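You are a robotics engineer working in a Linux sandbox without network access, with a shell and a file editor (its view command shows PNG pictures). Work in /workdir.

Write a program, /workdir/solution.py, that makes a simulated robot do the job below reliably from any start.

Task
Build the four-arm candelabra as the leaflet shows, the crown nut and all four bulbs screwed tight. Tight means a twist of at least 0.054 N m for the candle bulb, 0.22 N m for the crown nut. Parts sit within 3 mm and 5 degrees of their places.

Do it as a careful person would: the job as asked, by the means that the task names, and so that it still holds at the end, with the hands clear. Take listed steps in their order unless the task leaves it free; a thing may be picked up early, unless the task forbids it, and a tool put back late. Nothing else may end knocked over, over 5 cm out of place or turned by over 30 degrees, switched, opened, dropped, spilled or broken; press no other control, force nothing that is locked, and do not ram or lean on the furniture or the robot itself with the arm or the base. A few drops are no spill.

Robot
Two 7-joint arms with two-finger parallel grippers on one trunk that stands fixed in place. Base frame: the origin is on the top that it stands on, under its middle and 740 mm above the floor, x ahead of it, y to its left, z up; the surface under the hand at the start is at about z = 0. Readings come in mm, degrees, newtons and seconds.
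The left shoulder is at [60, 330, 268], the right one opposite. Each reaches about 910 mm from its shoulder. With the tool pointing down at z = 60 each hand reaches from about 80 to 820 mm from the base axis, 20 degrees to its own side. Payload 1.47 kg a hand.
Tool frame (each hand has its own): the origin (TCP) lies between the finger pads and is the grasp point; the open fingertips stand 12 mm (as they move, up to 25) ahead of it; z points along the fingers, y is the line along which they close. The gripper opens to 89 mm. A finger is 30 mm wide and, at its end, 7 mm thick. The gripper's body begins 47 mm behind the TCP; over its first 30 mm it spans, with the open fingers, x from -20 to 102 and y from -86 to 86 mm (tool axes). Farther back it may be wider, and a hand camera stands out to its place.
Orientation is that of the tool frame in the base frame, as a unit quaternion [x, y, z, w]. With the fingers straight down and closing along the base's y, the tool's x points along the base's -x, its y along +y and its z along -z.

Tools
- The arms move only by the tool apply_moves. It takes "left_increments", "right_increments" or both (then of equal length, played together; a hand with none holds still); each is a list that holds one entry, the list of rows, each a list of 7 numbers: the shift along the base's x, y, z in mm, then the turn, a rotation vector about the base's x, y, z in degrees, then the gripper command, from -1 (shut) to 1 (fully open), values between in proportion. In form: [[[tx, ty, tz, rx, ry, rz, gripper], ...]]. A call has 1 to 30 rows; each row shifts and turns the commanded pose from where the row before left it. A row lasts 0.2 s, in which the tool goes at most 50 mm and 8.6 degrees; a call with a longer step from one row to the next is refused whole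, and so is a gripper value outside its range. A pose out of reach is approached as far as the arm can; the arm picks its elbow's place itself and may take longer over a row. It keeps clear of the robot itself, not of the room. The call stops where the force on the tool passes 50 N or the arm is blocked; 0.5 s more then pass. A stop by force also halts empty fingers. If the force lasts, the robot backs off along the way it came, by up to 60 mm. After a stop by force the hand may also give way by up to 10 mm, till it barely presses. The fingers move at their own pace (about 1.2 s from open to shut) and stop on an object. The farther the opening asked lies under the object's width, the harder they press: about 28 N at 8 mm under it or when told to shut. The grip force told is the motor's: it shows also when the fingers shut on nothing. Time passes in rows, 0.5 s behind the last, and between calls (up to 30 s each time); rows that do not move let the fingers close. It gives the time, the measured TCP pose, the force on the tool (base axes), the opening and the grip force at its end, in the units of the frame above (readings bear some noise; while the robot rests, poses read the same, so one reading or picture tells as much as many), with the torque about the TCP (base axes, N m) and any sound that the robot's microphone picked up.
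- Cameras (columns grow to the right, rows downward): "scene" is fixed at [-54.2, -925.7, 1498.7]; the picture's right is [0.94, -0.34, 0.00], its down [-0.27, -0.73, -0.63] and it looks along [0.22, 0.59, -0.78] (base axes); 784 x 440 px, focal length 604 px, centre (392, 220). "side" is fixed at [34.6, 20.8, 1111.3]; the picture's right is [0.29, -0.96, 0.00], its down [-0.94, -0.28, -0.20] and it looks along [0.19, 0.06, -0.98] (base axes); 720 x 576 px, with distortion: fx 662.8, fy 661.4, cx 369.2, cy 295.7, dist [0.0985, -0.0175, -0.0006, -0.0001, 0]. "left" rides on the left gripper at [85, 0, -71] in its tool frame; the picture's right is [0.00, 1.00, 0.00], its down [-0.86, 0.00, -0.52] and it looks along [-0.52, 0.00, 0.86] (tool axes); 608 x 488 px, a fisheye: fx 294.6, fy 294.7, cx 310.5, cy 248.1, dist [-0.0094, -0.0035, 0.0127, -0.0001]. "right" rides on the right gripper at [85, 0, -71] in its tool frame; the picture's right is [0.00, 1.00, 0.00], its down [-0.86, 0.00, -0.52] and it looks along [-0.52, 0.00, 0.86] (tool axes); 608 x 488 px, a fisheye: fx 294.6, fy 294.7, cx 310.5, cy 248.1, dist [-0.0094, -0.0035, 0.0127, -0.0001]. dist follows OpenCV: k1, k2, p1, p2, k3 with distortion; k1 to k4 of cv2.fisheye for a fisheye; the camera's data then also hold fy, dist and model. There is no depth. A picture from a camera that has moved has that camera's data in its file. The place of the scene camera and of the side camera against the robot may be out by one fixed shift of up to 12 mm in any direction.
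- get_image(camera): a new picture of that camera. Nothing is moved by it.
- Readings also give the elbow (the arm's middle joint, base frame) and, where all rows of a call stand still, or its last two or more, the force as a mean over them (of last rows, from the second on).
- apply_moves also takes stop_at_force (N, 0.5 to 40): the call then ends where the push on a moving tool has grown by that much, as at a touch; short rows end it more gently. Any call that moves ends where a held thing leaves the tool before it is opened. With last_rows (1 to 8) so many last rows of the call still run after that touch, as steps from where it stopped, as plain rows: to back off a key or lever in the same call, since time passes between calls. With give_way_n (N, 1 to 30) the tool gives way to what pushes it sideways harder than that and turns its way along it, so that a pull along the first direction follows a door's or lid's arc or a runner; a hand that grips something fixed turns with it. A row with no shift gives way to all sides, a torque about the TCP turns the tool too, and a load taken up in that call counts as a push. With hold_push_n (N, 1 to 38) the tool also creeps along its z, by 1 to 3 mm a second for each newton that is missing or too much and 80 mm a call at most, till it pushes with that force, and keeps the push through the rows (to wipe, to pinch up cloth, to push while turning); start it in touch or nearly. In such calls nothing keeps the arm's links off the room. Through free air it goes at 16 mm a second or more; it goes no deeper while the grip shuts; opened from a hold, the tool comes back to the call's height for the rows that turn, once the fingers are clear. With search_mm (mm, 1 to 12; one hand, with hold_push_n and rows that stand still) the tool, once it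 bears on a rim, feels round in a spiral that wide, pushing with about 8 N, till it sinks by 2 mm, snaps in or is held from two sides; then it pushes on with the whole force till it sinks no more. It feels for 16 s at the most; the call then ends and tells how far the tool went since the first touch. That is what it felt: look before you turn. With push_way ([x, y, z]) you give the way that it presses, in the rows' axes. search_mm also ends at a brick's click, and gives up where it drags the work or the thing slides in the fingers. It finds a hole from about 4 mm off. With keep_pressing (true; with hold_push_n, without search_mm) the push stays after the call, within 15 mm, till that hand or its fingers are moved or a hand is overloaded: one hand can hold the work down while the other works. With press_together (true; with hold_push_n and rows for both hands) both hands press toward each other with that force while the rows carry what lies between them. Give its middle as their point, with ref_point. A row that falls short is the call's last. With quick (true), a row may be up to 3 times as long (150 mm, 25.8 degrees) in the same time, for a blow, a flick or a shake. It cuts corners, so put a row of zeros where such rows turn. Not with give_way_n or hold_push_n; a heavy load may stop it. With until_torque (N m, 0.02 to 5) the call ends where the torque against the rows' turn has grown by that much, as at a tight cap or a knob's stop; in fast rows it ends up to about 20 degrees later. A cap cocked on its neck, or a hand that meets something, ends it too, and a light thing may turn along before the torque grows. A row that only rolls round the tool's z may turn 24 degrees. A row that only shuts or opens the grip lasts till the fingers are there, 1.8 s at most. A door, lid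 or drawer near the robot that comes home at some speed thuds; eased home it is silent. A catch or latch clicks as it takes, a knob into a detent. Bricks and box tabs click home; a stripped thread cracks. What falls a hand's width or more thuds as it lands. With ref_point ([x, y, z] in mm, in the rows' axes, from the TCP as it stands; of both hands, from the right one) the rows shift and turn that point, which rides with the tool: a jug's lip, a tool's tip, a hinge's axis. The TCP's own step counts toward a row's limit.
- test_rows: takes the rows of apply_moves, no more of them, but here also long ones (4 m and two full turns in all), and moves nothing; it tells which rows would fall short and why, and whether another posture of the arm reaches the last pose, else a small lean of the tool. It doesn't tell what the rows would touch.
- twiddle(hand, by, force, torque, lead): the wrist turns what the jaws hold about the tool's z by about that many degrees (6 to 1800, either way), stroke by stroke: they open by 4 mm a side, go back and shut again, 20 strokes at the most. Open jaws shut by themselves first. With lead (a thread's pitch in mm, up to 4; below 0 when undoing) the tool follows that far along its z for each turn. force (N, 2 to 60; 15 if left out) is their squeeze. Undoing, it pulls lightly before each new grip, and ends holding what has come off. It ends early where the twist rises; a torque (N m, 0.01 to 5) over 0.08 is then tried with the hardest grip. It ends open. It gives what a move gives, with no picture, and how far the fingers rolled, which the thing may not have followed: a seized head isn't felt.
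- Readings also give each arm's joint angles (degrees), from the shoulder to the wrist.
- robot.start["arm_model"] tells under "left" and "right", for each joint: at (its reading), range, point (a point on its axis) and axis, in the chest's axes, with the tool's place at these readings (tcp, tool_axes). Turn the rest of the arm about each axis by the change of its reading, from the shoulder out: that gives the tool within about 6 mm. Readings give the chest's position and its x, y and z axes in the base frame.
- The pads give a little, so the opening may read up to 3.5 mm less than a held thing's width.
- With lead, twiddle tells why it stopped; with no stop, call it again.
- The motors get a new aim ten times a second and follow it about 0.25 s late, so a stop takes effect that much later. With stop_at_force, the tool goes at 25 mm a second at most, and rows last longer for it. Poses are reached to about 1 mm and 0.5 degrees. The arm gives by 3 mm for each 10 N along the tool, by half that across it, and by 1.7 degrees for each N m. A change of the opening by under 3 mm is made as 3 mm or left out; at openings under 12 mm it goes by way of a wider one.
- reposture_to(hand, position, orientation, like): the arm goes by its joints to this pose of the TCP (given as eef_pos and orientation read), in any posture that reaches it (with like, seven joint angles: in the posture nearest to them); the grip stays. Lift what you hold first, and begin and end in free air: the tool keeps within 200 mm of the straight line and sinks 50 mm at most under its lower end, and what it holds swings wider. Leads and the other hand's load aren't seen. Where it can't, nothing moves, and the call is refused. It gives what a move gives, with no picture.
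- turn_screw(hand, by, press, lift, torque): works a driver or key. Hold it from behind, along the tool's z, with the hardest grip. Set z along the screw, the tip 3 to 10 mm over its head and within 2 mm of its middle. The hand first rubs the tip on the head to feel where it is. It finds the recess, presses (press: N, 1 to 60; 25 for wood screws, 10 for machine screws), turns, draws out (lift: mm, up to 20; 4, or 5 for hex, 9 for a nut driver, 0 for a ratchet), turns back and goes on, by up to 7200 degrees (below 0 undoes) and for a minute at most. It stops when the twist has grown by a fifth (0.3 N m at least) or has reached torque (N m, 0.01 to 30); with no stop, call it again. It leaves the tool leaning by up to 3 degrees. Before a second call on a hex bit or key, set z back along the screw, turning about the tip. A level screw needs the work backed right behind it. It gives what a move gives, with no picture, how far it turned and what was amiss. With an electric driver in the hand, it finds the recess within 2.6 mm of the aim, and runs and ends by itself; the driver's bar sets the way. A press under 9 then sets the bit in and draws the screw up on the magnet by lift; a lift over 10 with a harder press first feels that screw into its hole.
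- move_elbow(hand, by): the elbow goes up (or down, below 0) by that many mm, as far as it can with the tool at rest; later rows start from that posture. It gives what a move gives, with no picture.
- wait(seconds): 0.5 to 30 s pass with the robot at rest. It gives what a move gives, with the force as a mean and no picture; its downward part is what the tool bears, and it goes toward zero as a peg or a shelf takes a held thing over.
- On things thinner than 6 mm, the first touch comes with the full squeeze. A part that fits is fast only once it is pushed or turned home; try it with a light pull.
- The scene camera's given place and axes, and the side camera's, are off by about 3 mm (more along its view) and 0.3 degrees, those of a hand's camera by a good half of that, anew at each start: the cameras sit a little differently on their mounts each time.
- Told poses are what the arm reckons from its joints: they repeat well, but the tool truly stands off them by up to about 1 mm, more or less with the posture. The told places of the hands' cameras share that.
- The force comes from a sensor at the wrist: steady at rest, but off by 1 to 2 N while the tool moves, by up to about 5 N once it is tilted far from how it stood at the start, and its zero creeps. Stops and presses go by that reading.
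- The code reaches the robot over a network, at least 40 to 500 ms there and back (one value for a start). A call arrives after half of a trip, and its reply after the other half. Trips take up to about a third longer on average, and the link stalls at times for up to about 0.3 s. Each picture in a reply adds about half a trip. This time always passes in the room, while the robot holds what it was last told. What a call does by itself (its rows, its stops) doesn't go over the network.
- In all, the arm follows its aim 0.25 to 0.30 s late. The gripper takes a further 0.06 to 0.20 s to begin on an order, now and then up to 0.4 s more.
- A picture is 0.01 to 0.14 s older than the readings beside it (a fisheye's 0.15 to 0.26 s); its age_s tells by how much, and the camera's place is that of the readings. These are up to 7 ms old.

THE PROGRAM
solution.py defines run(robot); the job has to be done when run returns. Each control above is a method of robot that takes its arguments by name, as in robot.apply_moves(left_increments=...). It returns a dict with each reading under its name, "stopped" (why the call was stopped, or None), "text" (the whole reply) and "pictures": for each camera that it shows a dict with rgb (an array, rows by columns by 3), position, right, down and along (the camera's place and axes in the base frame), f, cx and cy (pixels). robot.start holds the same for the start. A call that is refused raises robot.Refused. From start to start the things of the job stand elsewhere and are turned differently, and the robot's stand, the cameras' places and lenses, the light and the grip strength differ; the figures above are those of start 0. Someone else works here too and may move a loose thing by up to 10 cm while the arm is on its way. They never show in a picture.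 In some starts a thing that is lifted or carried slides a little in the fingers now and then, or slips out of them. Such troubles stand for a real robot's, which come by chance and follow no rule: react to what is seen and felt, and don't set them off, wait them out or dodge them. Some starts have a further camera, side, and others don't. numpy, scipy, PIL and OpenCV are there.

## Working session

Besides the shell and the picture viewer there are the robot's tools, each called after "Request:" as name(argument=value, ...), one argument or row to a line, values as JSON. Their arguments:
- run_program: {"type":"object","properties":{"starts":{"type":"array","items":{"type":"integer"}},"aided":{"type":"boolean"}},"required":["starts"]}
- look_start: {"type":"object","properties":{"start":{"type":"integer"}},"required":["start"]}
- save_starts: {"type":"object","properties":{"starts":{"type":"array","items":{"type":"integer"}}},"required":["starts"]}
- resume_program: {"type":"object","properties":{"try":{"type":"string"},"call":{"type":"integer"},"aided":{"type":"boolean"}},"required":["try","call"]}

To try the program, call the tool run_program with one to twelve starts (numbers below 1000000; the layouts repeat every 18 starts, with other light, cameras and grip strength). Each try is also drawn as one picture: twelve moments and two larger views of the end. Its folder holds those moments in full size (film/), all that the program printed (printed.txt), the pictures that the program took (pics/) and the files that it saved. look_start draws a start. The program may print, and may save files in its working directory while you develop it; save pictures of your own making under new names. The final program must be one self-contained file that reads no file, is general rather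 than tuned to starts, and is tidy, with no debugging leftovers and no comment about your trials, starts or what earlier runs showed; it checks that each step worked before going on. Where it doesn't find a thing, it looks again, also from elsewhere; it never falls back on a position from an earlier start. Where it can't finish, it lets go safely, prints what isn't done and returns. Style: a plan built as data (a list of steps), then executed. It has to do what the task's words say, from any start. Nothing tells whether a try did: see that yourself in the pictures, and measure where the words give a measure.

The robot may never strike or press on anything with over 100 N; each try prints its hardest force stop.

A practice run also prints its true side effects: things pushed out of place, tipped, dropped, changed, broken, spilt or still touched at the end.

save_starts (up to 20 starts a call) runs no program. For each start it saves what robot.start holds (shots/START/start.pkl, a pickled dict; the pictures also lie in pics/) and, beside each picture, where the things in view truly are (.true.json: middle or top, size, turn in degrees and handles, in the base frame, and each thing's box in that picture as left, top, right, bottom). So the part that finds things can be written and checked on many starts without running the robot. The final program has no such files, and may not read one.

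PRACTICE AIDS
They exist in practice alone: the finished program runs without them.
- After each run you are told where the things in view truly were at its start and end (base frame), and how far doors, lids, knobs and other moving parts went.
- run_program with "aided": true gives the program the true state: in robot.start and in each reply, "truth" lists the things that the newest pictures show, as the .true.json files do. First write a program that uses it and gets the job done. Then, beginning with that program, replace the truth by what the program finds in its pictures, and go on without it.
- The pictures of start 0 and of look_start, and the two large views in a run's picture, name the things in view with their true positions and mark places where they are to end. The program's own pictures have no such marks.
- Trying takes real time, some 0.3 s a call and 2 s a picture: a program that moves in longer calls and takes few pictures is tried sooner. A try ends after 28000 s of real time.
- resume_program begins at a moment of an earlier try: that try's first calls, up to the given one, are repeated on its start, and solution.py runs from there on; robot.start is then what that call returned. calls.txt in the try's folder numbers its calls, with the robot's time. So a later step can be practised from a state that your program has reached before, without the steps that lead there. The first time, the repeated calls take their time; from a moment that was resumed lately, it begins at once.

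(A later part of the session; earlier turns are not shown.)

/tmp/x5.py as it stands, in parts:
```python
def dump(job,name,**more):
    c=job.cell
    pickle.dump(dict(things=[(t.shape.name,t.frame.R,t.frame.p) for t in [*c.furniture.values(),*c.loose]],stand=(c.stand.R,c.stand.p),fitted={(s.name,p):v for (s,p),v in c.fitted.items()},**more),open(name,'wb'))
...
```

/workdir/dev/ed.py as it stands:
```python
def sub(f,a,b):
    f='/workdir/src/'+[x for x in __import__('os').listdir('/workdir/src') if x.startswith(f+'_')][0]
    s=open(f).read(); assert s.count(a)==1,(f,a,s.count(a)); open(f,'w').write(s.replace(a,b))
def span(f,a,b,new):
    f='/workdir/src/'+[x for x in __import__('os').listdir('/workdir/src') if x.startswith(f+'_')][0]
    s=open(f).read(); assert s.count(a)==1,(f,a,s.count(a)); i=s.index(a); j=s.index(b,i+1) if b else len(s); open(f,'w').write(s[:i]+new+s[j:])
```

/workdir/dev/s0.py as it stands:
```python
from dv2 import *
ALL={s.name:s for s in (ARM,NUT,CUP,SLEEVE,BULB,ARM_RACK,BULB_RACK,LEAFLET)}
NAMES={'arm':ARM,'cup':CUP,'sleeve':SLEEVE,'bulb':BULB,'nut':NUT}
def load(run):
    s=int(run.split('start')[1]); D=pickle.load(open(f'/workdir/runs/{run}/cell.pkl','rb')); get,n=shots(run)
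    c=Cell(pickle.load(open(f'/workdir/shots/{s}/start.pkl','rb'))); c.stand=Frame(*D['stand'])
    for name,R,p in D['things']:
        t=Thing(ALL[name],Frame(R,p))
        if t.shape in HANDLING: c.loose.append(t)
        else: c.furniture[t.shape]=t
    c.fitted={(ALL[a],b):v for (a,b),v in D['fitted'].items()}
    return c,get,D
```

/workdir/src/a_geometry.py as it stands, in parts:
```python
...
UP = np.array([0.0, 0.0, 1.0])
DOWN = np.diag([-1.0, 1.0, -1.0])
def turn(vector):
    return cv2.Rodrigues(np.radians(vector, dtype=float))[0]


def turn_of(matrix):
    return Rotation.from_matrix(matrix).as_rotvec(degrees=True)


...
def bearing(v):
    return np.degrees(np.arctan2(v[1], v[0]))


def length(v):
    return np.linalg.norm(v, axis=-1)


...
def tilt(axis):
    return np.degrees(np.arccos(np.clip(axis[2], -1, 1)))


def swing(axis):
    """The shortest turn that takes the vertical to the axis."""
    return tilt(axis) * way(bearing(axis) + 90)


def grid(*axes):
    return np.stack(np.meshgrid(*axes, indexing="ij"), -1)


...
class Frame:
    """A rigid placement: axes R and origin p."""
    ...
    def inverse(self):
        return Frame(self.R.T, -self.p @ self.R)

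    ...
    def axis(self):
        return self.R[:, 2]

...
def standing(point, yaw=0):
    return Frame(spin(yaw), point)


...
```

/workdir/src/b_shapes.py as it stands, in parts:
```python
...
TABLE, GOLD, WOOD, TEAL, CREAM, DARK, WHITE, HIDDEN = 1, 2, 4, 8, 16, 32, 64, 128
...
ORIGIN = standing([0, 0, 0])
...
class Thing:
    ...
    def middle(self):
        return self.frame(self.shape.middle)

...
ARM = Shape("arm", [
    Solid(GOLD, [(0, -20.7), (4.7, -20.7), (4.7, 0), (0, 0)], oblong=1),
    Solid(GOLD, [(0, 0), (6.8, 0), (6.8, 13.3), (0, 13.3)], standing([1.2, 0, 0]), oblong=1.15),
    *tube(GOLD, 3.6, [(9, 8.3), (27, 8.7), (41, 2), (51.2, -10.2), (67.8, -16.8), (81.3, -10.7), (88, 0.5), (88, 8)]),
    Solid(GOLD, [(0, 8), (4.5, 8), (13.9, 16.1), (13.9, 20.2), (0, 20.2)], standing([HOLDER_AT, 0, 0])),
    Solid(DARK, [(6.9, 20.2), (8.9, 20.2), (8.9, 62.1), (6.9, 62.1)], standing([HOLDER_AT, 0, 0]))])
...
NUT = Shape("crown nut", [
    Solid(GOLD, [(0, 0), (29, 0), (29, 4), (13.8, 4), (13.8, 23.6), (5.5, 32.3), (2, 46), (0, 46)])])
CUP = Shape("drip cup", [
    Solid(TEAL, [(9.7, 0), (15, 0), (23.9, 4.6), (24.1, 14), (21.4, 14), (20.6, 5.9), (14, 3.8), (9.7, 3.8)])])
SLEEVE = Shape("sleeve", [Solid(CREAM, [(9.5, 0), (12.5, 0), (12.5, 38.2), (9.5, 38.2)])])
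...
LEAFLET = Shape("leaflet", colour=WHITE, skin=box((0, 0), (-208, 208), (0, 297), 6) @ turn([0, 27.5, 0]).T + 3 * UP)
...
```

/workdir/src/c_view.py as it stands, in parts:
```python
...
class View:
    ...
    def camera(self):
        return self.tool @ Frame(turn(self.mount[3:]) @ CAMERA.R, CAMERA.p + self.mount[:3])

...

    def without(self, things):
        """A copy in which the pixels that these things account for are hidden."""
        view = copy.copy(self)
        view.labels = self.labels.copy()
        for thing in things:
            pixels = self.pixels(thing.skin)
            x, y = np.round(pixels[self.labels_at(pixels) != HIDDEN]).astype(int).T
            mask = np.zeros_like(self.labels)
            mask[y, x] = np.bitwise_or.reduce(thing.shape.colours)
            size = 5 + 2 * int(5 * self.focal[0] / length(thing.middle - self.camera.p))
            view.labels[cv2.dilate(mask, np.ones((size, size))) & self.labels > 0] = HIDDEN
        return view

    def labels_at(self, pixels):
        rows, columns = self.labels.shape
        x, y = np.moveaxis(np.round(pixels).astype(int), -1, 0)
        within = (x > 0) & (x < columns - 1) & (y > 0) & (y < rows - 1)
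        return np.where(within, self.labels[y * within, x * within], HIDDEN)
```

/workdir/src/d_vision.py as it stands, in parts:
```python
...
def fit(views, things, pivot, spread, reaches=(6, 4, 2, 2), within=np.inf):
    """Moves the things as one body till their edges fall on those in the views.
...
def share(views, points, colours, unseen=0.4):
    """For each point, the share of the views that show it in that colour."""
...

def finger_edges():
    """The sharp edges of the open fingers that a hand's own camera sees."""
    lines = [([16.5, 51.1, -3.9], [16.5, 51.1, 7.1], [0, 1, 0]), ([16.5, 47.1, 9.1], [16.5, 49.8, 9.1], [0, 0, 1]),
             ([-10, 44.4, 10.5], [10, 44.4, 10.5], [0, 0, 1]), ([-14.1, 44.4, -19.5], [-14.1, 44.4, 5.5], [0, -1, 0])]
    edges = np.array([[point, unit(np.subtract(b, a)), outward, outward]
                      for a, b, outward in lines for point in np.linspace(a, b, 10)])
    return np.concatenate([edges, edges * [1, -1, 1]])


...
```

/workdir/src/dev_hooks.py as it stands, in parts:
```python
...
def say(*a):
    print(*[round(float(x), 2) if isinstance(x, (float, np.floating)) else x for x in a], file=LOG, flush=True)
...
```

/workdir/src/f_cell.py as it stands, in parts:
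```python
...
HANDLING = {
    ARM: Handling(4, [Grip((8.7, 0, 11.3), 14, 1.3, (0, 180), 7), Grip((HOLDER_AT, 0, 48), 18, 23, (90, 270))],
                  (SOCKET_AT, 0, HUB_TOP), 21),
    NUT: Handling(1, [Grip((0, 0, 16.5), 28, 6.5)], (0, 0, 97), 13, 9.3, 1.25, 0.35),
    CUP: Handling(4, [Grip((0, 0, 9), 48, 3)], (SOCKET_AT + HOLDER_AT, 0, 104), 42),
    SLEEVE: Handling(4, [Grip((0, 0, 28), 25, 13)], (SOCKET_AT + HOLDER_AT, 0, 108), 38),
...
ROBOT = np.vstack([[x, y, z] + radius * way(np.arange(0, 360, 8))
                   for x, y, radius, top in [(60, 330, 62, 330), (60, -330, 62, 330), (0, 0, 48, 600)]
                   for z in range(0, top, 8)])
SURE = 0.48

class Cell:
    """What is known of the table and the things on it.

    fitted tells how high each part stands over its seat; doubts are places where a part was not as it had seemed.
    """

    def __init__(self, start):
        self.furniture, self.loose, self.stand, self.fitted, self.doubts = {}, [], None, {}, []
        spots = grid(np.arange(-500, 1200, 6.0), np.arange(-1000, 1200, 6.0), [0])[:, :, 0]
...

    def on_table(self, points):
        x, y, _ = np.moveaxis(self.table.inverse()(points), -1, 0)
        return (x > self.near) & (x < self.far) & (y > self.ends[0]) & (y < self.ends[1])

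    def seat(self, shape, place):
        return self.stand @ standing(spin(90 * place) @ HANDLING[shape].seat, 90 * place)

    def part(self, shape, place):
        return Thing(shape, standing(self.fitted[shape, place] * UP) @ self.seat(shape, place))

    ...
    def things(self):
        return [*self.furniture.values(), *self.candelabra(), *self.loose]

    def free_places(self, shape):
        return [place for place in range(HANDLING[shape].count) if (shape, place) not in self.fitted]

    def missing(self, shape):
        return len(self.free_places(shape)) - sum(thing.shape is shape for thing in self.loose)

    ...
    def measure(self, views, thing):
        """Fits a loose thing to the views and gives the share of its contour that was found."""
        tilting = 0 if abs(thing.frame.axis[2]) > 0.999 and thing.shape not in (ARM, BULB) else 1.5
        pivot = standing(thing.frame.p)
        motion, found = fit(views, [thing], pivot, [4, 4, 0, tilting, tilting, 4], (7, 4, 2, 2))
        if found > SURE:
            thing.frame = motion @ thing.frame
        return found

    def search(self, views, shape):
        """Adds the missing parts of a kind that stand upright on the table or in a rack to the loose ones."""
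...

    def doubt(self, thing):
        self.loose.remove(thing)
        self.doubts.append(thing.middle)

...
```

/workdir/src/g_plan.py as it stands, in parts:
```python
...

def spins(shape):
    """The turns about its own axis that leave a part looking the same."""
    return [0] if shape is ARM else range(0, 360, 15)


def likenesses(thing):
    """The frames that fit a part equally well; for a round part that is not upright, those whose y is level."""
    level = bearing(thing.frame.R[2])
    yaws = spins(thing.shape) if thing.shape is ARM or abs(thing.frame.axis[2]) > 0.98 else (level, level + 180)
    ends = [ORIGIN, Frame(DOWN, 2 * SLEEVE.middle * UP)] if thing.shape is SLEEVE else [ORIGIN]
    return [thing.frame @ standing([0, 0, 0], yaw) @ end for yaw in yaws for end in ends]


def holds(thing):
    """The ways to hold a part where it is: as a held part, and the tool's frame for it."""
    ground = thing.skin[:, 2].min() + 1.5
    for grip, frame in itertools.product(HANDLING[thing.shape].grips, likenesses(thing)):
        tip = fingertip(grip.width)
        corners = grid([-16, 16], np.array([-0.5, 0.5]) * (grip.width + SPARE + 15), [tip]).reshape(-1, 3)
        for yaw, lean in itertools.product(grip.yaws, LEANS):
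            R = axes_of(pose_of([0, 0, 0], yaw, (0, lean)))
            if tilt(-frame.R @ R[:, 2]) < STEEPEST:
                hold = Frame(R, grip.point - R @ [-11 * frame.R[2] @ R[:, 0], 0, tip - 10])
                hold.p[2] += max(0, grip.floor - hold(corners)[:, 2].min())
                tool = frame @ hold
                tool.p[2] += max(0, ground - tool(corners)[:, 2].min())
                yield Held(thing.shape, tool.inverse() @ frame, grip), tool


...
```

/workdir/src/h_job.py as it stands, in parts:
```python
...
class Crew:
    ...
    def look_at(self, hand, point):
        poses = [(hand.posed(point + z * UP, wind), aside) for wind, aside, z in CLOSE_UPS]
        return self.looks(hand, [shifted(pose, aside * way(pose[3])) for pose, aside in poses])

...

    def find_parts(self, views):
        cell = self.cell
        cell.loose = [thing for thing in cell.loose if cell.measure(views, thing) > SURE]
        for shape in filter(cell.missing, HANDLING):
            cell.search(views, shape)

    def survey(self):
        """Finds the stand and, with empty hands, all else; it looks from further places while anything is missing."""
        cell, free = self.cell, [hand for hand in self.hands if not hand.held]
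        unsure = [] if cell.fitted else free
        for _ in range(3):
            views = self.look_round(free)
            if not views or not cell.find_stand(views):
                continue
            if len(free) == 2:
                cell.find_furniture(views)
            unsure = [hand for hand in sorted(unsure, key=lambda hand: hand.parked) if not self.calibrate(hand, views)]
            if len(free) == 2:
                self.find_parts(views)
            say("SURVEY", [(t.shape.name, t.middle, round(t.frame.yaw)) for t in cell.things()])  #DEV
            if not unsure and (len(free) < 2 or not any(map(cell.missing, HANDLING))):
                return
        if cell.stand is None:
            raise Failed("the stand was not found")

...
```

View /workdir/v/m.png

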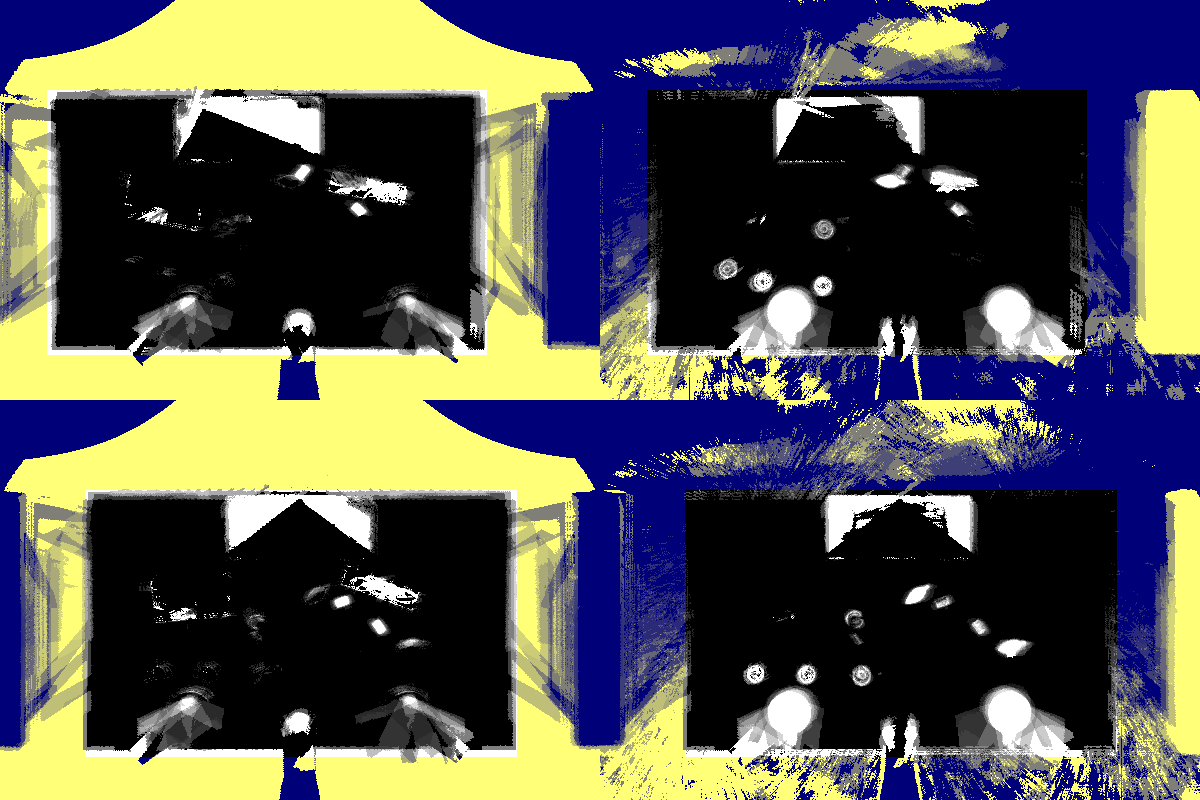

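```bash
cd /workdir/dev; python3 - <<'E'
from ed import *
span('c','    def without(self, things):','    def labels_at','''    def without(self, things):
        """A copy in which the pixels that these things account for are of no colour."""
        view = copy.copy(self)
        view.labels = self.labels.copy()
        for thing in things:
            pixels = self.pixels(thing.skin)
            x, y = np.round(pixels[self.labels_at(pixels) != HIDDEN]).astype(int).T
            mask = np.zeros_like(self.labels)
            mask[y, x] = np.bitwise_or.reduce(thing.shape.colours)
            size = 3 + 2 * int(4 * self.focal[0] / length(thing.middle - self.camera.p))
            view.labels[cv2.dilate(mask, np.ones((size, size))) & self.labels > 0] = 0
        return view

''')
sub('d','def finger_edges():','''def attitudes(views, shape, point, count):
    """The likeliest frames of a shape that lies in any way about the point, bred from random ones."""
    random, corner = np.random.default_rng(0), point - 105
    cube = corner + grid(*[np.arange(0, 210, 3.0)] * 3)
    volume = ndimage.gaussian_filter(share(views, cube, shape.colour, 0) ** 2 * (cube[..., 2] > -1), 0.8)
    skin = shape.skin[shape.colours == shape.colour]
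    centre = skin.mean(0)
    skin = 0.93 * (skin[random.choice(len(skin), 90)] - centre)

    def scores(turns, places):
        points = skin @ turns.as_matrix().transpose(0, 2, 1) + places[:, None]
        return ndimage.map_coordinates(volume, np.moveaxis(points - corner, 2, 0) / 3, order=1).mean(1)

    turns, places = Rotation.random(400, random), point + random.normal(0, 5, (400, 3))
    best = scores(turns, places)
    for size in np.geomspace(6, 0.6, 70):
        new_turns = Rotation.from_rotvec(random.normal(0, 3 * size, places.shape), degrees=True) * turns
        new_places = places + random.normal(0, size, places.shape)
        new = scores(new_turns, new_places)
        turns[new > best], places[new > best] = new_turns[new > best], new_places[new > best]
        best = np.maximum(best, new)
    frames, marks = [], []
    for k in np.argsort(-best):
        frame = Frame(turns[k].as_matrix(), places[k]) @ standing(-centre)
        mark = np.r_[frame.p, 40 * frame.axis, frame(shape.middle)]
        if len(frames) < count and all(length(mark - other) > 14 for other in marks):
            frames.append(frame)
            marks.append(mark)
            frame.score = best[k]  #DEV
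    return frames


def finger_edges():''')
span('f','    def on_table(self, points):','    def seat(','''    def on_table(self, points, margin=0):
        x, y, _ = np.moveaxis(self.table.inverse()(points), -1, 0)
        return np.min([x - self.near, self.far - x, y - self.ends[0], self.ends[1] - y], 0) > margin

''')
sub('f','    def doubt(self, thing):','''    def traces(self, views, shape):
        """The places where most of the views show a kind's colour, the largest first."""
        spots, allowed = self.spots(7)
        voxels = spots[:, :, None] + np.arange(6, 200, 7)[:, None] * UP
        allowed &= self.on_table(spots, 60) & (cKDTree(ROBOT).query(spots, distance_upper_bound=60)[0] > 55)
        if LEAFLET in self.furniture:
            x, y, _ = np.moveaxis(self.furniture[LEAFLET].frame.inverse()(spots), -1, 0)
            allowed &= (x < 0) | (abs(y) > 250)
        there = allowed[..., None] & ((voxels[..., 2] < 60) | (length(spots - self.stand.p) < 150)[..., None])
        there[there] = share(views, voxels[there], shape.colour, 0) > 0.6
        patches = ndimage.label(ndimage.binary_dilation(there))[0][there]
        sizes = np.bincount(patches)
        say("   TRACES", shape.name, np.sort(sizes)[::-1][:8])  #DEV
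        return [voxels[there][patches == k].mean(0) for k in np.argsort(-sizes)[:5] if sizes[k] > 7]

    def doubt(self, thing):''')
E
cat > s1.py <<'E'
from s0 import *
ims=[]
for run in sys.argv[1:]:
    c,get,D=load(run); n0,n1,n2=D['rounds']; V=[get(k) for k in range(n0,n1)]
    c.loose=[t for t in c.loose if c.measure(V,t)>SURE]
    for s in (CUP,NUT): c.search(V,s)
    W=[v.without(c.things()) for v in V]
    for t,a,b in D['close']: print('   true',t['name'],t['centre'],t['tilt'])
    for s in HANDLING:
        if not c.missing(s): continue
        for p in c.traces(W,s):
            t0=time.time(); out=[]
            for f in attitudes(W,s,p,5):
                th=Thing(s,f); near=sorted(V,key=lambda v:length(v.camera.p-p))[:8]
                m,found=fit(near,[th],standing(th.middle),[5,5,5,12,12,12],(5,3,2,2,2)); out.append((found,f.score,Thing(s,m@f)))
            found,sc,th=max(out,key=lambda o:o[0])
            print(s.name,p.round(),'->',th.middle.round(1),'tilt %.0f'%tilt(th.frame.axis),'low %.1f'%th.skin[:,2].min(),np.array([o[:2] for o in out]).T.round(2).tolist(),'%.1fs'%(time.time()-t0))
E
python3 s1.py 027_start0 027_start2 027_start5 027_start13
```

```text
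   true candelabra arm [381.0, 195.0, 11.0] 89
   true enamel drip cup [190.0, 514.0, 7.0] 0
   true candle sleeve [481.0, -11.0, 13.0] 90
   true candle sleeve [369.0, -179.0, 13.0] 90
   true candelabra arm [400.0, 413.0, 43.0] 64
   true enamel drip cup [309.0, 225.0, 7.0] 0
   true candle bulb [453.0, 25.0, 17.0] 93
   true candle bulb [459.0, -138.0, 41.0] 93
   TRACES arm [112  70   3   1   1   0]
arm [386. 214.  16.] -> [382.2 194.8  12.4] tilt 91 low 1.7 [[0.69, 0.33, 0.52, 0.15, 0.32], [0.53, 0.5, 0.5, 0.49, 0.49]] 1.7s
arm [394. 393.  25.] -> [400.3 414.1  43.7] tilt 64 low 10.0 [[0.71, 0.71, 0.64, 0.61, 0.6], [0.46, 0.45, 0.44, 0.44, 0.42]] 1.6s
   TRACES sleeve [140 138 105  73  21  17   9   8]
sleeve [   9. -457.   23.] -> [ -37.4 -474.    26.9] tilt 53 low 5.4 [[0.07, 0.1, 0.03, 0.04, 0.07], [0.79, 0.78, 0.78, 0.78, 0.78]] 0.7s
sleeve [479.  -8.  22.] -> [481.4  -9.3  14.6] tilt 94 low 0.9 [[0.9, 0.9, 0.91, 0.89, 0.89], [0.91, 0.9, 0.88, 0.88, 0.87]] 0.9s
sleeve [ 371. -176.   21.] -> [ 369.6 -177.    14.3] tilt 90 low 1.7 [[0.89, 0.88, 0.59, 0.88, 0.88], [0.84, 0.84, 0.82, 0.82, 0.82]] 0.9s
sleeve [  6. 456.  29.] -> [-17.1 469.   31.8] tilt 114 low 13.1 [[0.07, 0.05, 0.12, 0.05, 0.08], [0.65, 0.65, 0.64, 0.64, 0.63]] 0.6s
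sleeve [521. 304.  31.] -> [529.8 305.5  39.1] tilt 20 low 16.9 [[0.46, 0.44, 0.48, 0.49, 0.49], [0.53, 0.53, 0.52, 0.52, 0.52]] 0.9s
   TRACES bulb [348 268 164 111  73  24  24  23]
bulb [457.  20.  27.] -> [453.8  26.7  18.1] tilt 93 low 0.2 [[0.9, 0.67, 0.9, 0.69, 0.67], [0.92, 0.91, 0.89, 0.89, 0.89]] 1.0s
bulb [ 463. -134.   34.] -> [ 460.1 -136.    41.8] tilt 92 low 23.9 [[0.66, 0.91, 0.6, 0.65, 0.92], [0.88, 0.87, 0.86, 0.85, 0.84]] 1.0s
bulb [   8. -455.   23.] -> [ -32.  -470.9   17.8] tilt 88 low 0.0 [[0.08, 0.1, 0.06, 0.11, 0.08], [0.95, 0.95, 0.94, 0.94, 0.93]] 0.8s
bulb [  5. 451.  24.] -> [-39.9 422.5  17.3] tilt 72 low -1.4 [[0.1, 0.13, 0.08, 0.05, 0.04], [0.88, 0.81, 0.81, 0.8, 0.8]] 0.8s
bulb [ 368. -177.   21.] -> [ 368.4 -177.3   26.8] tilt 21 low -14.3 [[0.35, 0.25, 0.32, 0.29, 0.35], [0.31, 0.31, 0.31, 0.3, 0.3]] 1.1s
   true candle sleeve [354.0, -102.0, 13.0] 90
   true candelabra arm [337.0, 170.0, 11.0] 90
   true candelabra arm [395.0, 202.0, 31.0] 98
   true enamel drip cup [256.0, 286.0, 7.0] 0
   true candle sleeve [346.0, -161.0, 13.0] 90
   true enamel drip cup [212.0, 14.0, 7.0] 0
   true candle bulb [429.0, -18.0, 17.0] 93
   true candle bulb [510.0, -196.0, 17.0] 93
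   TRACES arm [97 96  1  1  0]
arm [412. 210.  34.] -> [394.8 200.3  30.9] tilt 98 low 9.3 [[0.77, 0.77, 0.63, 0.33, 0.38], [0.51, 0.47, 0.46, 0.45, 0.44]] 1.7s
arm [333. 150.  16.] -> [337.5 169.6  11.7] tilt 92 low 0.3 [[0.71, 0.71, 0.49, 0.23, 0.17], [0.49, 0.46, 0.44, 0.42, 0.42]] 1.7s
   TRACES sleeve [120 120  90  72  13  11   7   5]
sleeve [ 355. -102.   24.] -> [ 354.4 -103.1   16. ] tilt 89 low 3.3 [[0.86, 0.85, 0.86, 0.86, 0.84], [0.89, 0.89, 0.88, 0.88, 0.87]] 1.0s
sleeve [ 346. -161.   21.] -> [ 346.4 -161.4   15.8] tilt 90 low 3.1 [[0.88, 0.87, 0.86, 0.86, 0.84], [0.89, 0.89, 0.88, 0.88, 0.87]] 0.9s
sleeve [  4. 449.  30.] -> [-18.1 460.   32.2] tilt 78 low 16.4 [[0.05, 0.04, 0.08, 0.06, 0.05], [0.72, 0.72, 0.72, 0.72, 0.72]] 0.6s
sleeve [   6. -459.   33.] -> [ -37.7 -478.5   25.6] tilt 64 low 7.5 [[0.12, 0.05, 0.03, 0.03, 0.06], [0.81, 0.79, 0.78, 0.77, 0.77]] 0.7s
sleeve [528. 141.  36.] -> [539.5 154.3  37. ] tilt 142 low 15.2 [[0.43, 0.46, 0.49, 0.44, 0.46], [0.63, 0.63, 0.62, 0.62, 0.61]] 0.8s
   TRACES bulb [249 239 194 164  73  59  24  24]
bulb [430. -18.  25.] -> [429.7 -18.4  19. ] tilt 95 low 1.0 [[0.66, 0.89, 0.63, 0.66, 0.9], [0.76, 0.76, 0.73, 0.72, 0.72]] 1.1s
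bulb [ 508. -196.   26.] -> [ 509.6 -196.6   18.6] tilt 93 low 0.6 [[0.48, 0.84, 0.64, 0.6, 0.52], [0.78, 0.78, 0.77, 0.76, 0.75]] 1.1s
bulb [   1. -451.   25.] -> [ -27.3 -399.    43.3] tilt 146 low 6.6 [[0.15, 0.1, 0.18, 0.33, 0.24], [0.91, 0.91, 0.91, 0.9, 0.9]] 0.8s
bulb [  0. 447.  24.] -> [-31.2 405.1  34.6] tilt 41 low -0.1 [[0.26, 0.19, 0.13, 0.15, 0.18], [0.97, 0.94, 0.94, 0.94, 0.93]] 0.7s
bulb [ 353. -103.   25.] -> [ 346.5 -128.4   22.8] tilt 81 low 4.6 [[0.39, 0.27, 0.36, 0.37, 0.4], [0.37, 0.37, 0.37, 0.36, 0.35]] 1.0s
   true candelabra arm [324.0, 104.0, 15.0] 99
   true candle sleeve [393.0, -128.0, 13.0] 90
   true candle sleeve [319.0, -239.0, 13.0] 90
   true candelabra arm [403.0, 332.0, 34.0] 90
   true enamel drip cup [339.0, 134.0, 7.0] 0
   true enamel drip cup [171.0, 113.0, 7.0] 0
   true candle bulb [415.0, -55.0, 17.0] 93
   TRACES arm [85 78  1  1  0]
arm [401. 314.  29.] -> [402.4 333.8  32.4] tilt 90 low 8.8 [[0.74, 0.74, 0.74, 0.74, 0.48], [0.52, 0.49, 0.47, 0.47, 0.45]] 1.6s
arm [345. 108.  17.] -> [323.6 104.1  14.8] tilt 97 low 0.3 [[0.74, 0.74, 0.46, 0.74, 0.74], [0.43, 0.41, 0.37, 0.37, 0.37]] 1.7s
   TRACES sleeve [107 100  71  60  29  11  10   2]
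sleeve [ 394. -127.   21.] -> [ 393.2 -127.6   13.4] tilt 89 low 0.6 [[0.92, 0.92, 0.93, 0.93, 0.92], [0.89, 0.89, 0.88, 0.88, 0.88]] 1.0s
sleeve [ 319. -237.   19.] -> [ 319.1 -238.3   13.4] tilt 91 low 0.5 [[0.92, 0.92, 0.91, 0.91, 0.92], [0.86, 0.85, 0.83, 0.83, 0.82]] 0.9s
sleeve [   5. -461.   32.] -> [ -11.2 -427.9   69.2] tilt 56 low 48.2 [[0.38, 0.35, 0.23, 0.35, 0.13], [0.75, 0.74, 0.68, 0.66, 0.66]] 0.7s
sleeve [  1. 451.  34.] -> [-32.7 475.3  23.4] tilt 72 low 6.0 [[0.13, 0.04, 0.04, 0.05, 0.05], [0.75, 0.75, 0.74, 0.74, 0.74]] 0.6s
sleeve [ 273. -334.   18.] -> [ 265.6 -339.4   17.7] tilt 99 low 2.6 [[0.39, 0.42, 0.5, 0.42, 0.29], [0.24, 0.24, 0.24, 0.24, 0.23]] 1.0s
   TRACES bulb [281 265 214 139  61  28  24  24]
bulb [ 262. -334.   25.] -> [ 260.3 -337.5   17.1] tilt 93 low -0.8 [[0.88, 0.66, 0.66, 0.88, 0.88], [0.86, 0.85, 0.83, 0.83, 0.82]] 1.2s
bulb [414. -52.  25.] -> [415.1 -53.9  16.9] tilt 93 low -1.0 [[0.65, 0.88, 0.65, 0.88, 0.67], [0.9, 0.9, 0.87, 0.86, 0.86]] 1.1s
bulb [   1. -454.   25.] -> [ -24.3 -401.1   38.1] tilt 161 low -3.0 [[0.14, 0.2, 0.16, 0.21, 0.21], [0.98, 0.97, 0.96, 0.96, 0.92]] 0.8s
bulb [ -1. 447.  23.] -> [-39.4 410.3  30.7] tilt 129 low 1.9 [[0.16, 0.18, 0.17, 0.21, 0.17], [0.98, 0.98, 0.98, 0.98, 0.98]] 0.7s
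bulb [ 318. -237.   22.] -> [ 315.6 -228.1   34.9] tilt 38 low -1.0 [[0.28, 0.28, 0.29, 0.26, 0.27], [0.29, 0.29, 0.29, 0.28, 0.28]] 1.0s
   true candle sleeve [179.0, -146.0, 19.0] 0
   true candelabra arm [111.0, 158.0, 11.0] 90
   true candle sleeve [461.0, -62.0, 13.0] 90
   true candelabra arm [321.0, 267.0, 56.0] 24
   true enamel drip cup [171.0, 200.0, 7.0] 0
   true candle bulb [403.0, -92.0, 17.0] 93
   TRACES arm [95 33 19  9  1  1  0]
arm [ 89. 154.  21.] -> [ 76.4 143.6  26. ] tilt 36 low -11.5 [[0.16, 0.29, 0.29, 0.29, 0.21], [0.44, 0.44, 0.44, 0.43, 0.43]] 1.4s
arm [361. 267.  43.] -> [346.6 272.6  16.8] tilt 153 low -6.5 [[0.17, 0.17, 0.17, 0.41, 0.18], [0.4, 0.4, 0.39, 0.39, 0.39]] 1.7s
arm [291. 264.  28.] -> [320.9 265.8  55.6] tilt 24 low 9.6 [[0.75, 0.43, 0.28, 0.27, 0.26], [0.37, 0.35, 0.33, 0.32, 0.31]] 1.8s
arm [150.  75. 106.] -> [128.   92.1  77.3] tilt 125 low 39.5 [[0.15, 0.17, 0.16, 0.13, 0.16], [0.18, 0.16, 0.14, 0.13, 0.12]] 1.3s
   TRACES sleeve [199 137 116  88  15  13  11  11]
sleeve [ -17. -468.   28.] -> [ -40.9 -491.8   16. ] tilt 122 low -4.1 [[0.05, 0.03, 0.14, 0.13, 0.06], [0.72, 0.72, 0.71, 0.71, 0.71]] 0.6s
sleeve [ -9. 466.  19.] -> [-26.1 472.5  16.9] tilt 133 low -4.7 [[0.11, 0.0, 0.13, 0.16, 0.05], [0.52, 0.51, 0.51, 0.51, 0.51]] 0.7s
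sleeve [460. -63.  20.] -> [461.  -62.6  12.7] tilt 89 low -0.1 [[0.86, 0.86, 0.86, 0.86, 0.86], [0.84, 0.83, 0.83, 0.82, 0.81]] 0.9s
sleeve [ 179. -147.   27.] -> [ 179.6 -147.1   20.8] tilt 179 low 1.5 [[0.84, 0.85, 0.71, 0.7, 0.72], [0.7, 0.7, 0.67, 0.66, 0.66]] 0.8s
sleeve [422. -92.  21.] -> [461.  -62.6  12.8] tilt 89 low -0.1 [[0.86, 0.86, 0.87, 0.51, 0.85], [0.82, 0.8, 0.8, 0.78, 0.78]] 0.9s
   TRACES bulb [646 464 257  67  45  24  24  20]
bulb [ -24. -447.   24.] -> [ -32.7 -414.8   36.9] tilt 125 low 10.8 [[0.11, 0.06, 0.16, 0.15, 0.13], [0.98, 0.98, 0.98, 0.97, 0.97]] 0.7s
bulb [-25. 442.  21.] -> [-29.6 403.9  33.1] tilt 149 low -4.7 [[0.25, 0.27, 0.28, 0.16, 0.2], [0.88, 0.87, 0.87, 0.85, 0.85]] 0.8s
bulb [405. -94.  25.] -> [404.  -93.1  18.1] tilt 92 low 0.1 [[0.86, 0.65, 0.62, 0.86, 0.67], [0.89, 0.88, 0.86, 0.85, 0.84]] 1.1s
bulb [458. -53.  19.] -> [404.2 -93.3  18.5] tilt 95 low 0.5 [[0.88, 0.32, 0.3, 0.27, 0.28], [0.72, 0.67, 0.64, 0.63, 0.59]] 1.1s
bulb [191. 107. 178.] -> [179.  120.2 227.5] tilt 39 low 192.1 [[0.18, 0.13, 0.16, 0.13, 0.22], [0.53, 0.48, 0.47, 0.42, 0.36]] 0.8s
```

```bash
cd /workdir/dev; python3 - <<'E'
from ed import *
span('f','        spots, allowed = self.spots(7)\n        voxels','        if LEAFLET in self.furniture:','''        spots, allowed = self.spots(7)
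        voxels = spots[:, :, None] + np.arange(6, 200, 7)[:, None] * UP
        allowed &= self.on_table(spots, 50) & (spots[..., 0] > 60)
        allowed &= cKDTree(ROBOT).query(spots, distance_upper_bound=60)[0] > 50
''')
sub('f','    def doubt(self, thing):','''    def locate(self, views, shape, starts):
        """Adds the part that fits the views best from one of these frames, if that is a good fit and a new part."""
        fits = []
        for frame in starts:
            middle = standing(frame(shape.middle))
            nearest = sorted(views, key=lambda view: length(view.camera.p - middle.p))[:8]
            motion, found = fit(nearest, [Thing(shape, frame)], middle, [5, 5, 5, 12, 12, 12], (5, 3, 2, 2, 2))
            fits.append((found, Thing(shape, motion @ frame)))
        found, thing = max(fits, key=lambda entry: entry[0])
        lowest = thing.skin[:, 2].min()
        say("   LOCATE", shape.name, found, thing.middle, tilt(thing.frame.axis), lowest)  #DEV
        if found < 0.6 or lowest < -5 or any(length(thing.middle - other.middle) < 12
                                             for other in self.things() if other.shape is shape):
            return
        for place, frame in itertools.product(self.free_places(shape), likenesses(thing)):
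            off = self.seat(shape, place).inverse() @ frame
            if length(off.p[:2]) < 4 and abs(off.p[2]) < HANDLING[shape].thread + 3 and length(turn_of(off.R)) < 10:
                self.fitted[shape, place] = max(0, off.p[2]) * bool(HANDLING[shape].pitch)
                return
        if lowest < 5:
            level = shape is not ARM and abs(thing.frame.axis[2]) > 0.99
            R = turn(-swing(thing.frame.axis * np.sign(thing.frame.axis[2])) * level) @ thing.frame.R
            thing.frame = Frame(R, thing.middle - R @ shape.middle)
            thing.frame.p[2] -= thing.skin[:, 2].min()
        self.loose.append(thing)

    def find_strays(self, views, shape):
        """Seeks missing parts that have fallen, onto a seat or anywhere else; gives the places that stay unclear."""
        for place in self.free_places(shape):
            if self.missing(shape):
                self.locate(views, shape, [standing(HANDLING[shape].thread * UP) @ self.seat(shape, place)])
        bare = [view.without(self.things()) for view in views]
        points = self.traces(bare, shape)
        for point in points:
            if self.missing(shape):
                self.locate(views, shape, attitudes(bare, shape, point, 8))
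        return points if self.missing(shape) else []

    def doubt(self, thing):''')
span('g','def spins(shape):','def holds(thing):','')
sub('f','class Cell:','''def spins(shape):
    """The turns about its own axis that leave a part looking the same."""
    return [0] if shape is ARM else range(0, 360, 15)


def likenesses(thing):
    """The frames that fit a part equally well; for a round part that is not upright, those whose y is level."""
    level = bearing(thing.frame.R[2])
    yaws = spins(thing.shape) if thing.shape is ARM or abs(thing.frame.axis[2]) > 0.98 else (level, level + 180)
    ends = [ORIGIN, Frame(DOWN, 2 * SLEEVE.middle * UP)] if thing.shape is SLEEVE else [ORIGIN]
    return [thing.frame @ standing([0, 0, 0], yaw) @ end for yaw in yaws for end in ends]


class Cell:''')
sub('f','        pivot = standing(thing.frame.p)\n','        pivot = standing(thing.frame.p if thing.frame.axis[2] > 0.99 else thing.middle)\n')
span('h','    def find_parts(self, views):','    def survey(self):','''    def find_parts(self, views):
        cell = self.cell
        cell.loose = [thing for thing in cell.loose if cell.measure(views, thing) > SURE]
        for shape in filter(cell.missing, HANDLING):
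            cell.search(views, shape)
        for shape in filter(cell.missing, HANDLING):
            for point in cell.find_strays(views, shape)[:1]:
                close = []
                for hand in sorted(self.hands, key=lambda hand: length(hand.shoulder - point)):
                    close += self.look_at(hand, point) if len(close) < 4 else []
                if len(close) > 1:
                    cell.locate(close, shape, attitudes([v.without(cell.things()) for v in close], shape, point, 8))

''')
E
cat > s3.py <<'E'
from s0 import *
from p2 import FakeRobot
for run in sys.argv[1:]:
    c,get,D=load(run); n0,n1,n2=D['rounds']; V=[get(k) for k in range(n1,n2)]
    c.loose=[t for t in c.loose if c.measure(V,t)>SURE]
    for s in filter(c.missing,HANDLING): c.search(V,s)
    for t,a,b in D['close']: print('   true',t['name'],t['centre'],t['tilt'])
    for s in filter(c.missing,HANDLING):
        t0=time.time(); print(s.name,c.find_strays(V,s),time.time()-t0)
    pickle.dump([(t.shape.name,t.frame.R,t.frame.p) for t in c.loose],open(f'/tmp/{run}.pkl','wb'))
E
python3 s3.py 027_start0 027_start2 027_start5 027_start13 | grep -v TRACES
```

```text
   true candelabra arm [381.0, 195.0, 11.0] 89
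   true enamel drip cup [190.0, 514.0, 7.0] 0
   true candle sleeve [481.0, -11.0, 13.0] 90
   true candle sleeve [369.0, -179.0, 13.0] 90
   true candelabra arm [400.0, 413.0, 43.0] 64
   true enamel drip cup [309.0, 225.0, 7.0] 0
   true candle bulb [453.0, 25.0, 17.0] 93
   true candle bulb [459.0, -138.0, 41.0] 93
   LOCATE arm 0.08 [394.3  103.09 104.89] 4.53 64.0
   LOCATE arm 0.08 [262.53  56.84 105.16] 2.8 61.27
   LOCATE arm 0.09 [349.75  12.55 104.4 ] 4.64 63.33
   LOCATE arm 0.3 [394.3  233.15   5.27] 117.61 -16.88
   LOCATE arm 0.74 [399.75 413.81  43.56] 64.15 9.54
   LOCATE arm 0.09 [523.01 117.23  59.75] 82.8 8.93
   LOCATE arm 0.12 [655.52 410.    72.78] 153.9 46.6
   LOCATE arm 0.35 [434.59 388.2   30.98] 121.25 4.6
arm [array([387.46, 214.24,  15.64]), array([395.94, 391.13,  26.48]), array([520.36,  99.41,  46.09]), array([668.33, 437.67,  48.  ]), array([457.5, 408. ,  47. ])] 11.279619693756104
   LOCATE sleeve 0.14 [428.83 114.26 126.54] 6.05 106.35
   LOCATE sleeve 0.35 [293.98 183.15 127.11] 6.85 106.66
   LOCATE sleeve 0.02 [224.06  45.77 125.98] 4.47 106.07
   LOCATE sleeve 0.06 [362.34 -23.41 127.93] 5.18 107.87
   LOCATE sleeve 0.86 [481.45 -10.37  14.6 ] 88.13 1.74
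   LOCATE sleeve 0.89 [ 369.97 -177.4    13.97] 94.76 0.01
sleeve [] 2.7124955654144287
   LOCATE bulb 0.23 [434.25 112.45 179.91] 6.28 136.84
   LOCATE bulb 0.24 [296.03 180.96 183.43] 6.84 140.46
   LOCATE bulb 0.01 [228.02  47.67 179.54] 1.65 136.48
   LOCATE bulb 0.11 [363.32 -23.38 178.27] 2.3 135.19
   LOCATE bulb 0.65 [ 459.28 -137.49   42.61] 83.68 24.7
   LOCATE bulb 0.89 [453.89  25.61  17.71] 91.97 -0.22
bulb [] 3.355257511138916
   true candle sleeve [354.0, -102.0, 13.0] 90
   true candelabra arm [337.0, 170.0, 11.0] 90
   true candelabra arm [395.0, 202.0, 31.0] 98
   true enamel drip cup [256.0, 286.0, 7.0] 0
   true candle sleeve [346.0, -161.0, 13.0] 90
   true enamel drip cup [212.0, 14.0, 7.0] 0
   true candle bulb [429.0, -18.0, 17.0] 93
   true candle bulb [510.0, -196.0, 17.0] 93
   LOCATE arm 0.14 [296.31  87.85 103.86] 5.4 58.32
   LOCATE arm 0.08 [247.94   1.84 106.59] 6.6 59.46
   LOCATE arm 0.1 [334.09 -43.53 105.15] 4.32 60.09
   LOCATE arm 0.76 [336.84 168.77  11.66] 90.71 -0.32
   LOCATE arm 0.72 [393.87 199.21  31.75] 97.62 9.37
arm [] 5.15704607963562
   LOCATE sleeve 0.35 [418.15  50.28 124.46] 6.35 104.26
   LOCATE sleeve 0.03 [283.88 126.32 126.95] 8.89 106.41
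   LOCATE sleeve 0.05 [209.89  -7.77 127.05] 11.26 105.88
   LOCATE sleeve 0.05 [347.67 -83.95 124.91] 3.09 105.2
   LOCATE sleeve 0.9 [ 353.12 -103.71   15.41] 91.36 2.43
   LOCATE sleeve 0.51 [535.68 152.23  38.26] 139.67 16.6
   LOCATE sleeve 0.6 [536.23  51.13  30.67] 28.0 8.34
sleeve [] 3.7577922344207764
   LOCATE bulb 0.34 [419.48  51.15 183.96] 1.62 140.9
   LOCATE bulb 0.04 [283.45 125.58 177.86] 6.42 134.8
   LOCATE bulb 0.03 [207.04  -7.33 179.79] 4.01 136.69
   LOCATE bulb 0.02 [344.92 -83.45 180.48] 3.86 137.38
   LOCATE bulb 0.86 [428.88 -19.06  19.24] 95.37 1.17
   LOCATE bulb 0.75 [ 507.14 -197.34   22.2 ] 98.6 3.71
bulb [] 3.376941442489624
   true candelabra arm [324.0, 104.0, 15.0] 99
   true candle sleeve [393.0, -128.0, 13.0] 90
   true candle sleeve [319.0, -239.0, 13.0] 90
   true candelabra arm [403.0, 332.0, 34.0] 90
   true enamel drip cup [339.0, 134.0, 7.0] 0
   true enamel drip cup [171.0, 113.0, 7.0] 0
   true candle bulb [415.0, -55.0, 17.0] 93
   LOCATE arm 0.1 [372.61 -26.49 100.48] 9.94 58.8
   LOCATE arm 0.15 [343.85  68.63 107.92] 2.22 66.95
   LOCATE arm 0.11 [274.26 -52.92 104.27] 2.27 63.22
   LOCATE arm 0.75 [323.1  104.17  15.28] 99.0 -0.07
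   LOCATE arm 0.77 [402.18 332.91  34.12] 91.68 11.14
arm [] 5.717486143112183
   LOCATE sleeve 0.1 [404.17 -43.85 124.06] 1.97 104.54
   LOCATE sleeve 0.09 [364.71 103.38 127.03] 2.7 107.41
   LOCATE sleeve 0.39 [215.53  62.07 126.06] 5.97 105.82
   LOCATE sleeve 0.09 [257.83 -87.4  124.81] 11.95 103.57
   LOCATE sleeve 0.94 [ 318.77 -237.82   13.58] 89.04 0.73
   LOCATE sleeve 0.96 [ 392.52 -127.37   13.95] 90.13 1.37
sleeve [] 3.0230467319488525
   LOCATE bulb 0.17 [405.19 -44.25 178.08] 1.06 135.04
   LOCATE bulb 0.03 [364.07 103.96 178.72] 1.64 135.65
   LOCATE bulb 0.28 [215.98  59.32 178.63] 9.23 135.7
   LOCATE bulb 0.02 [254.29 -85.68 178.66] 1.37 135.6
   LOCATE bulb 0.9 [414.73 -53.79  17.83] 92.23 -0.03
   LOCATE bulb 0.91 [ 260.06 -336.85   17.05] 91.88 -0.89
bulb [] 3.6467132568359375
   true candle sleeve [179.0, -146.0, 19.0] 0
   true candelabra arm [111.0, 158.0, 11.0] 90
   true candle sleeve [461.0, -62.0, 13.0] 90
   true candelabra arm [321.0, 267.0, 56.0] 24
   true enamel drip cup [171.0, 200.0, 7.0] 0
   true candle bulb [403.0, -92.0, 17.0] 93
   LOCATE arm 0.09 [314.19 -16.21 104.35] 2.62 60.76
   LOCATE arm 0.09 [292.91  82.04 104.52] 0.71 63.43
   LOCATE arm 0.12 [197.24  60.88 100.47] 5.33 56.04
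   LOCATE arm 0.65 [111.34 157.65  10.28] 90.99 -0.46
   LOCATE arm 0.71 [320.17 266.33  55.87] 23.75 9.84
arm [] 5.583615064620972
   LOCATE sleeve 0.12 [347.11 -40.89 123.22] 8.08 102.58
   LOCATE sleeve 0.12 [316.5  110.32 122.9 ] 5.64 102.78
   LOCATE sleeve 0.09 [167.78  81.82 123.91] 11.39 102.87
   LOCATE sleeve 0.42 [193.39 -65.59 126.93] 0.67 107.69
   LOCATE sleeve 0.89 [460.76 -63.1   11.84] 91.3 -1.13
sleeve [] 1.7513413429260254
   LOCATE bulb 0.1 [346.68 -37.34 183.29] 0.27 140.27
   LOCATE bulb 0.03 [317.58 113.14 178.61] 3.18 135.57
   LOCATE bulb 0.07 [165.48  87.78 176.09] 3.3 132.99
   LOCATE bulb 0.22 [194.31 -64.03 179.98] 8.06 137.07
   LOCATE bulb 0.88 [403.83 -93.31  17.86] 97.13 -0.46
   LOCATE bulb 0.17 [  56.45 -343.55   25.32] 116.61 3.14
   LOCATE bulb 0.21 [ 67.12 315.38  27.05] 113.16 6.37
   LOCATE bulb 0.55 [484.68 218.24  16.78] 76.74 -1.8
   LOCATE bulb 0.34 [193.03 463.51  10.91] 66.89 -10.38
bulb [array([403.17, -92.89,  23.49]), array([  66. , -333. ,   30.5]), array([ 66. , 332. ,  30.5]), array([472., 209.,   6.]), array([189.2, 474.8,  15.1])] 7.180527448654175
```

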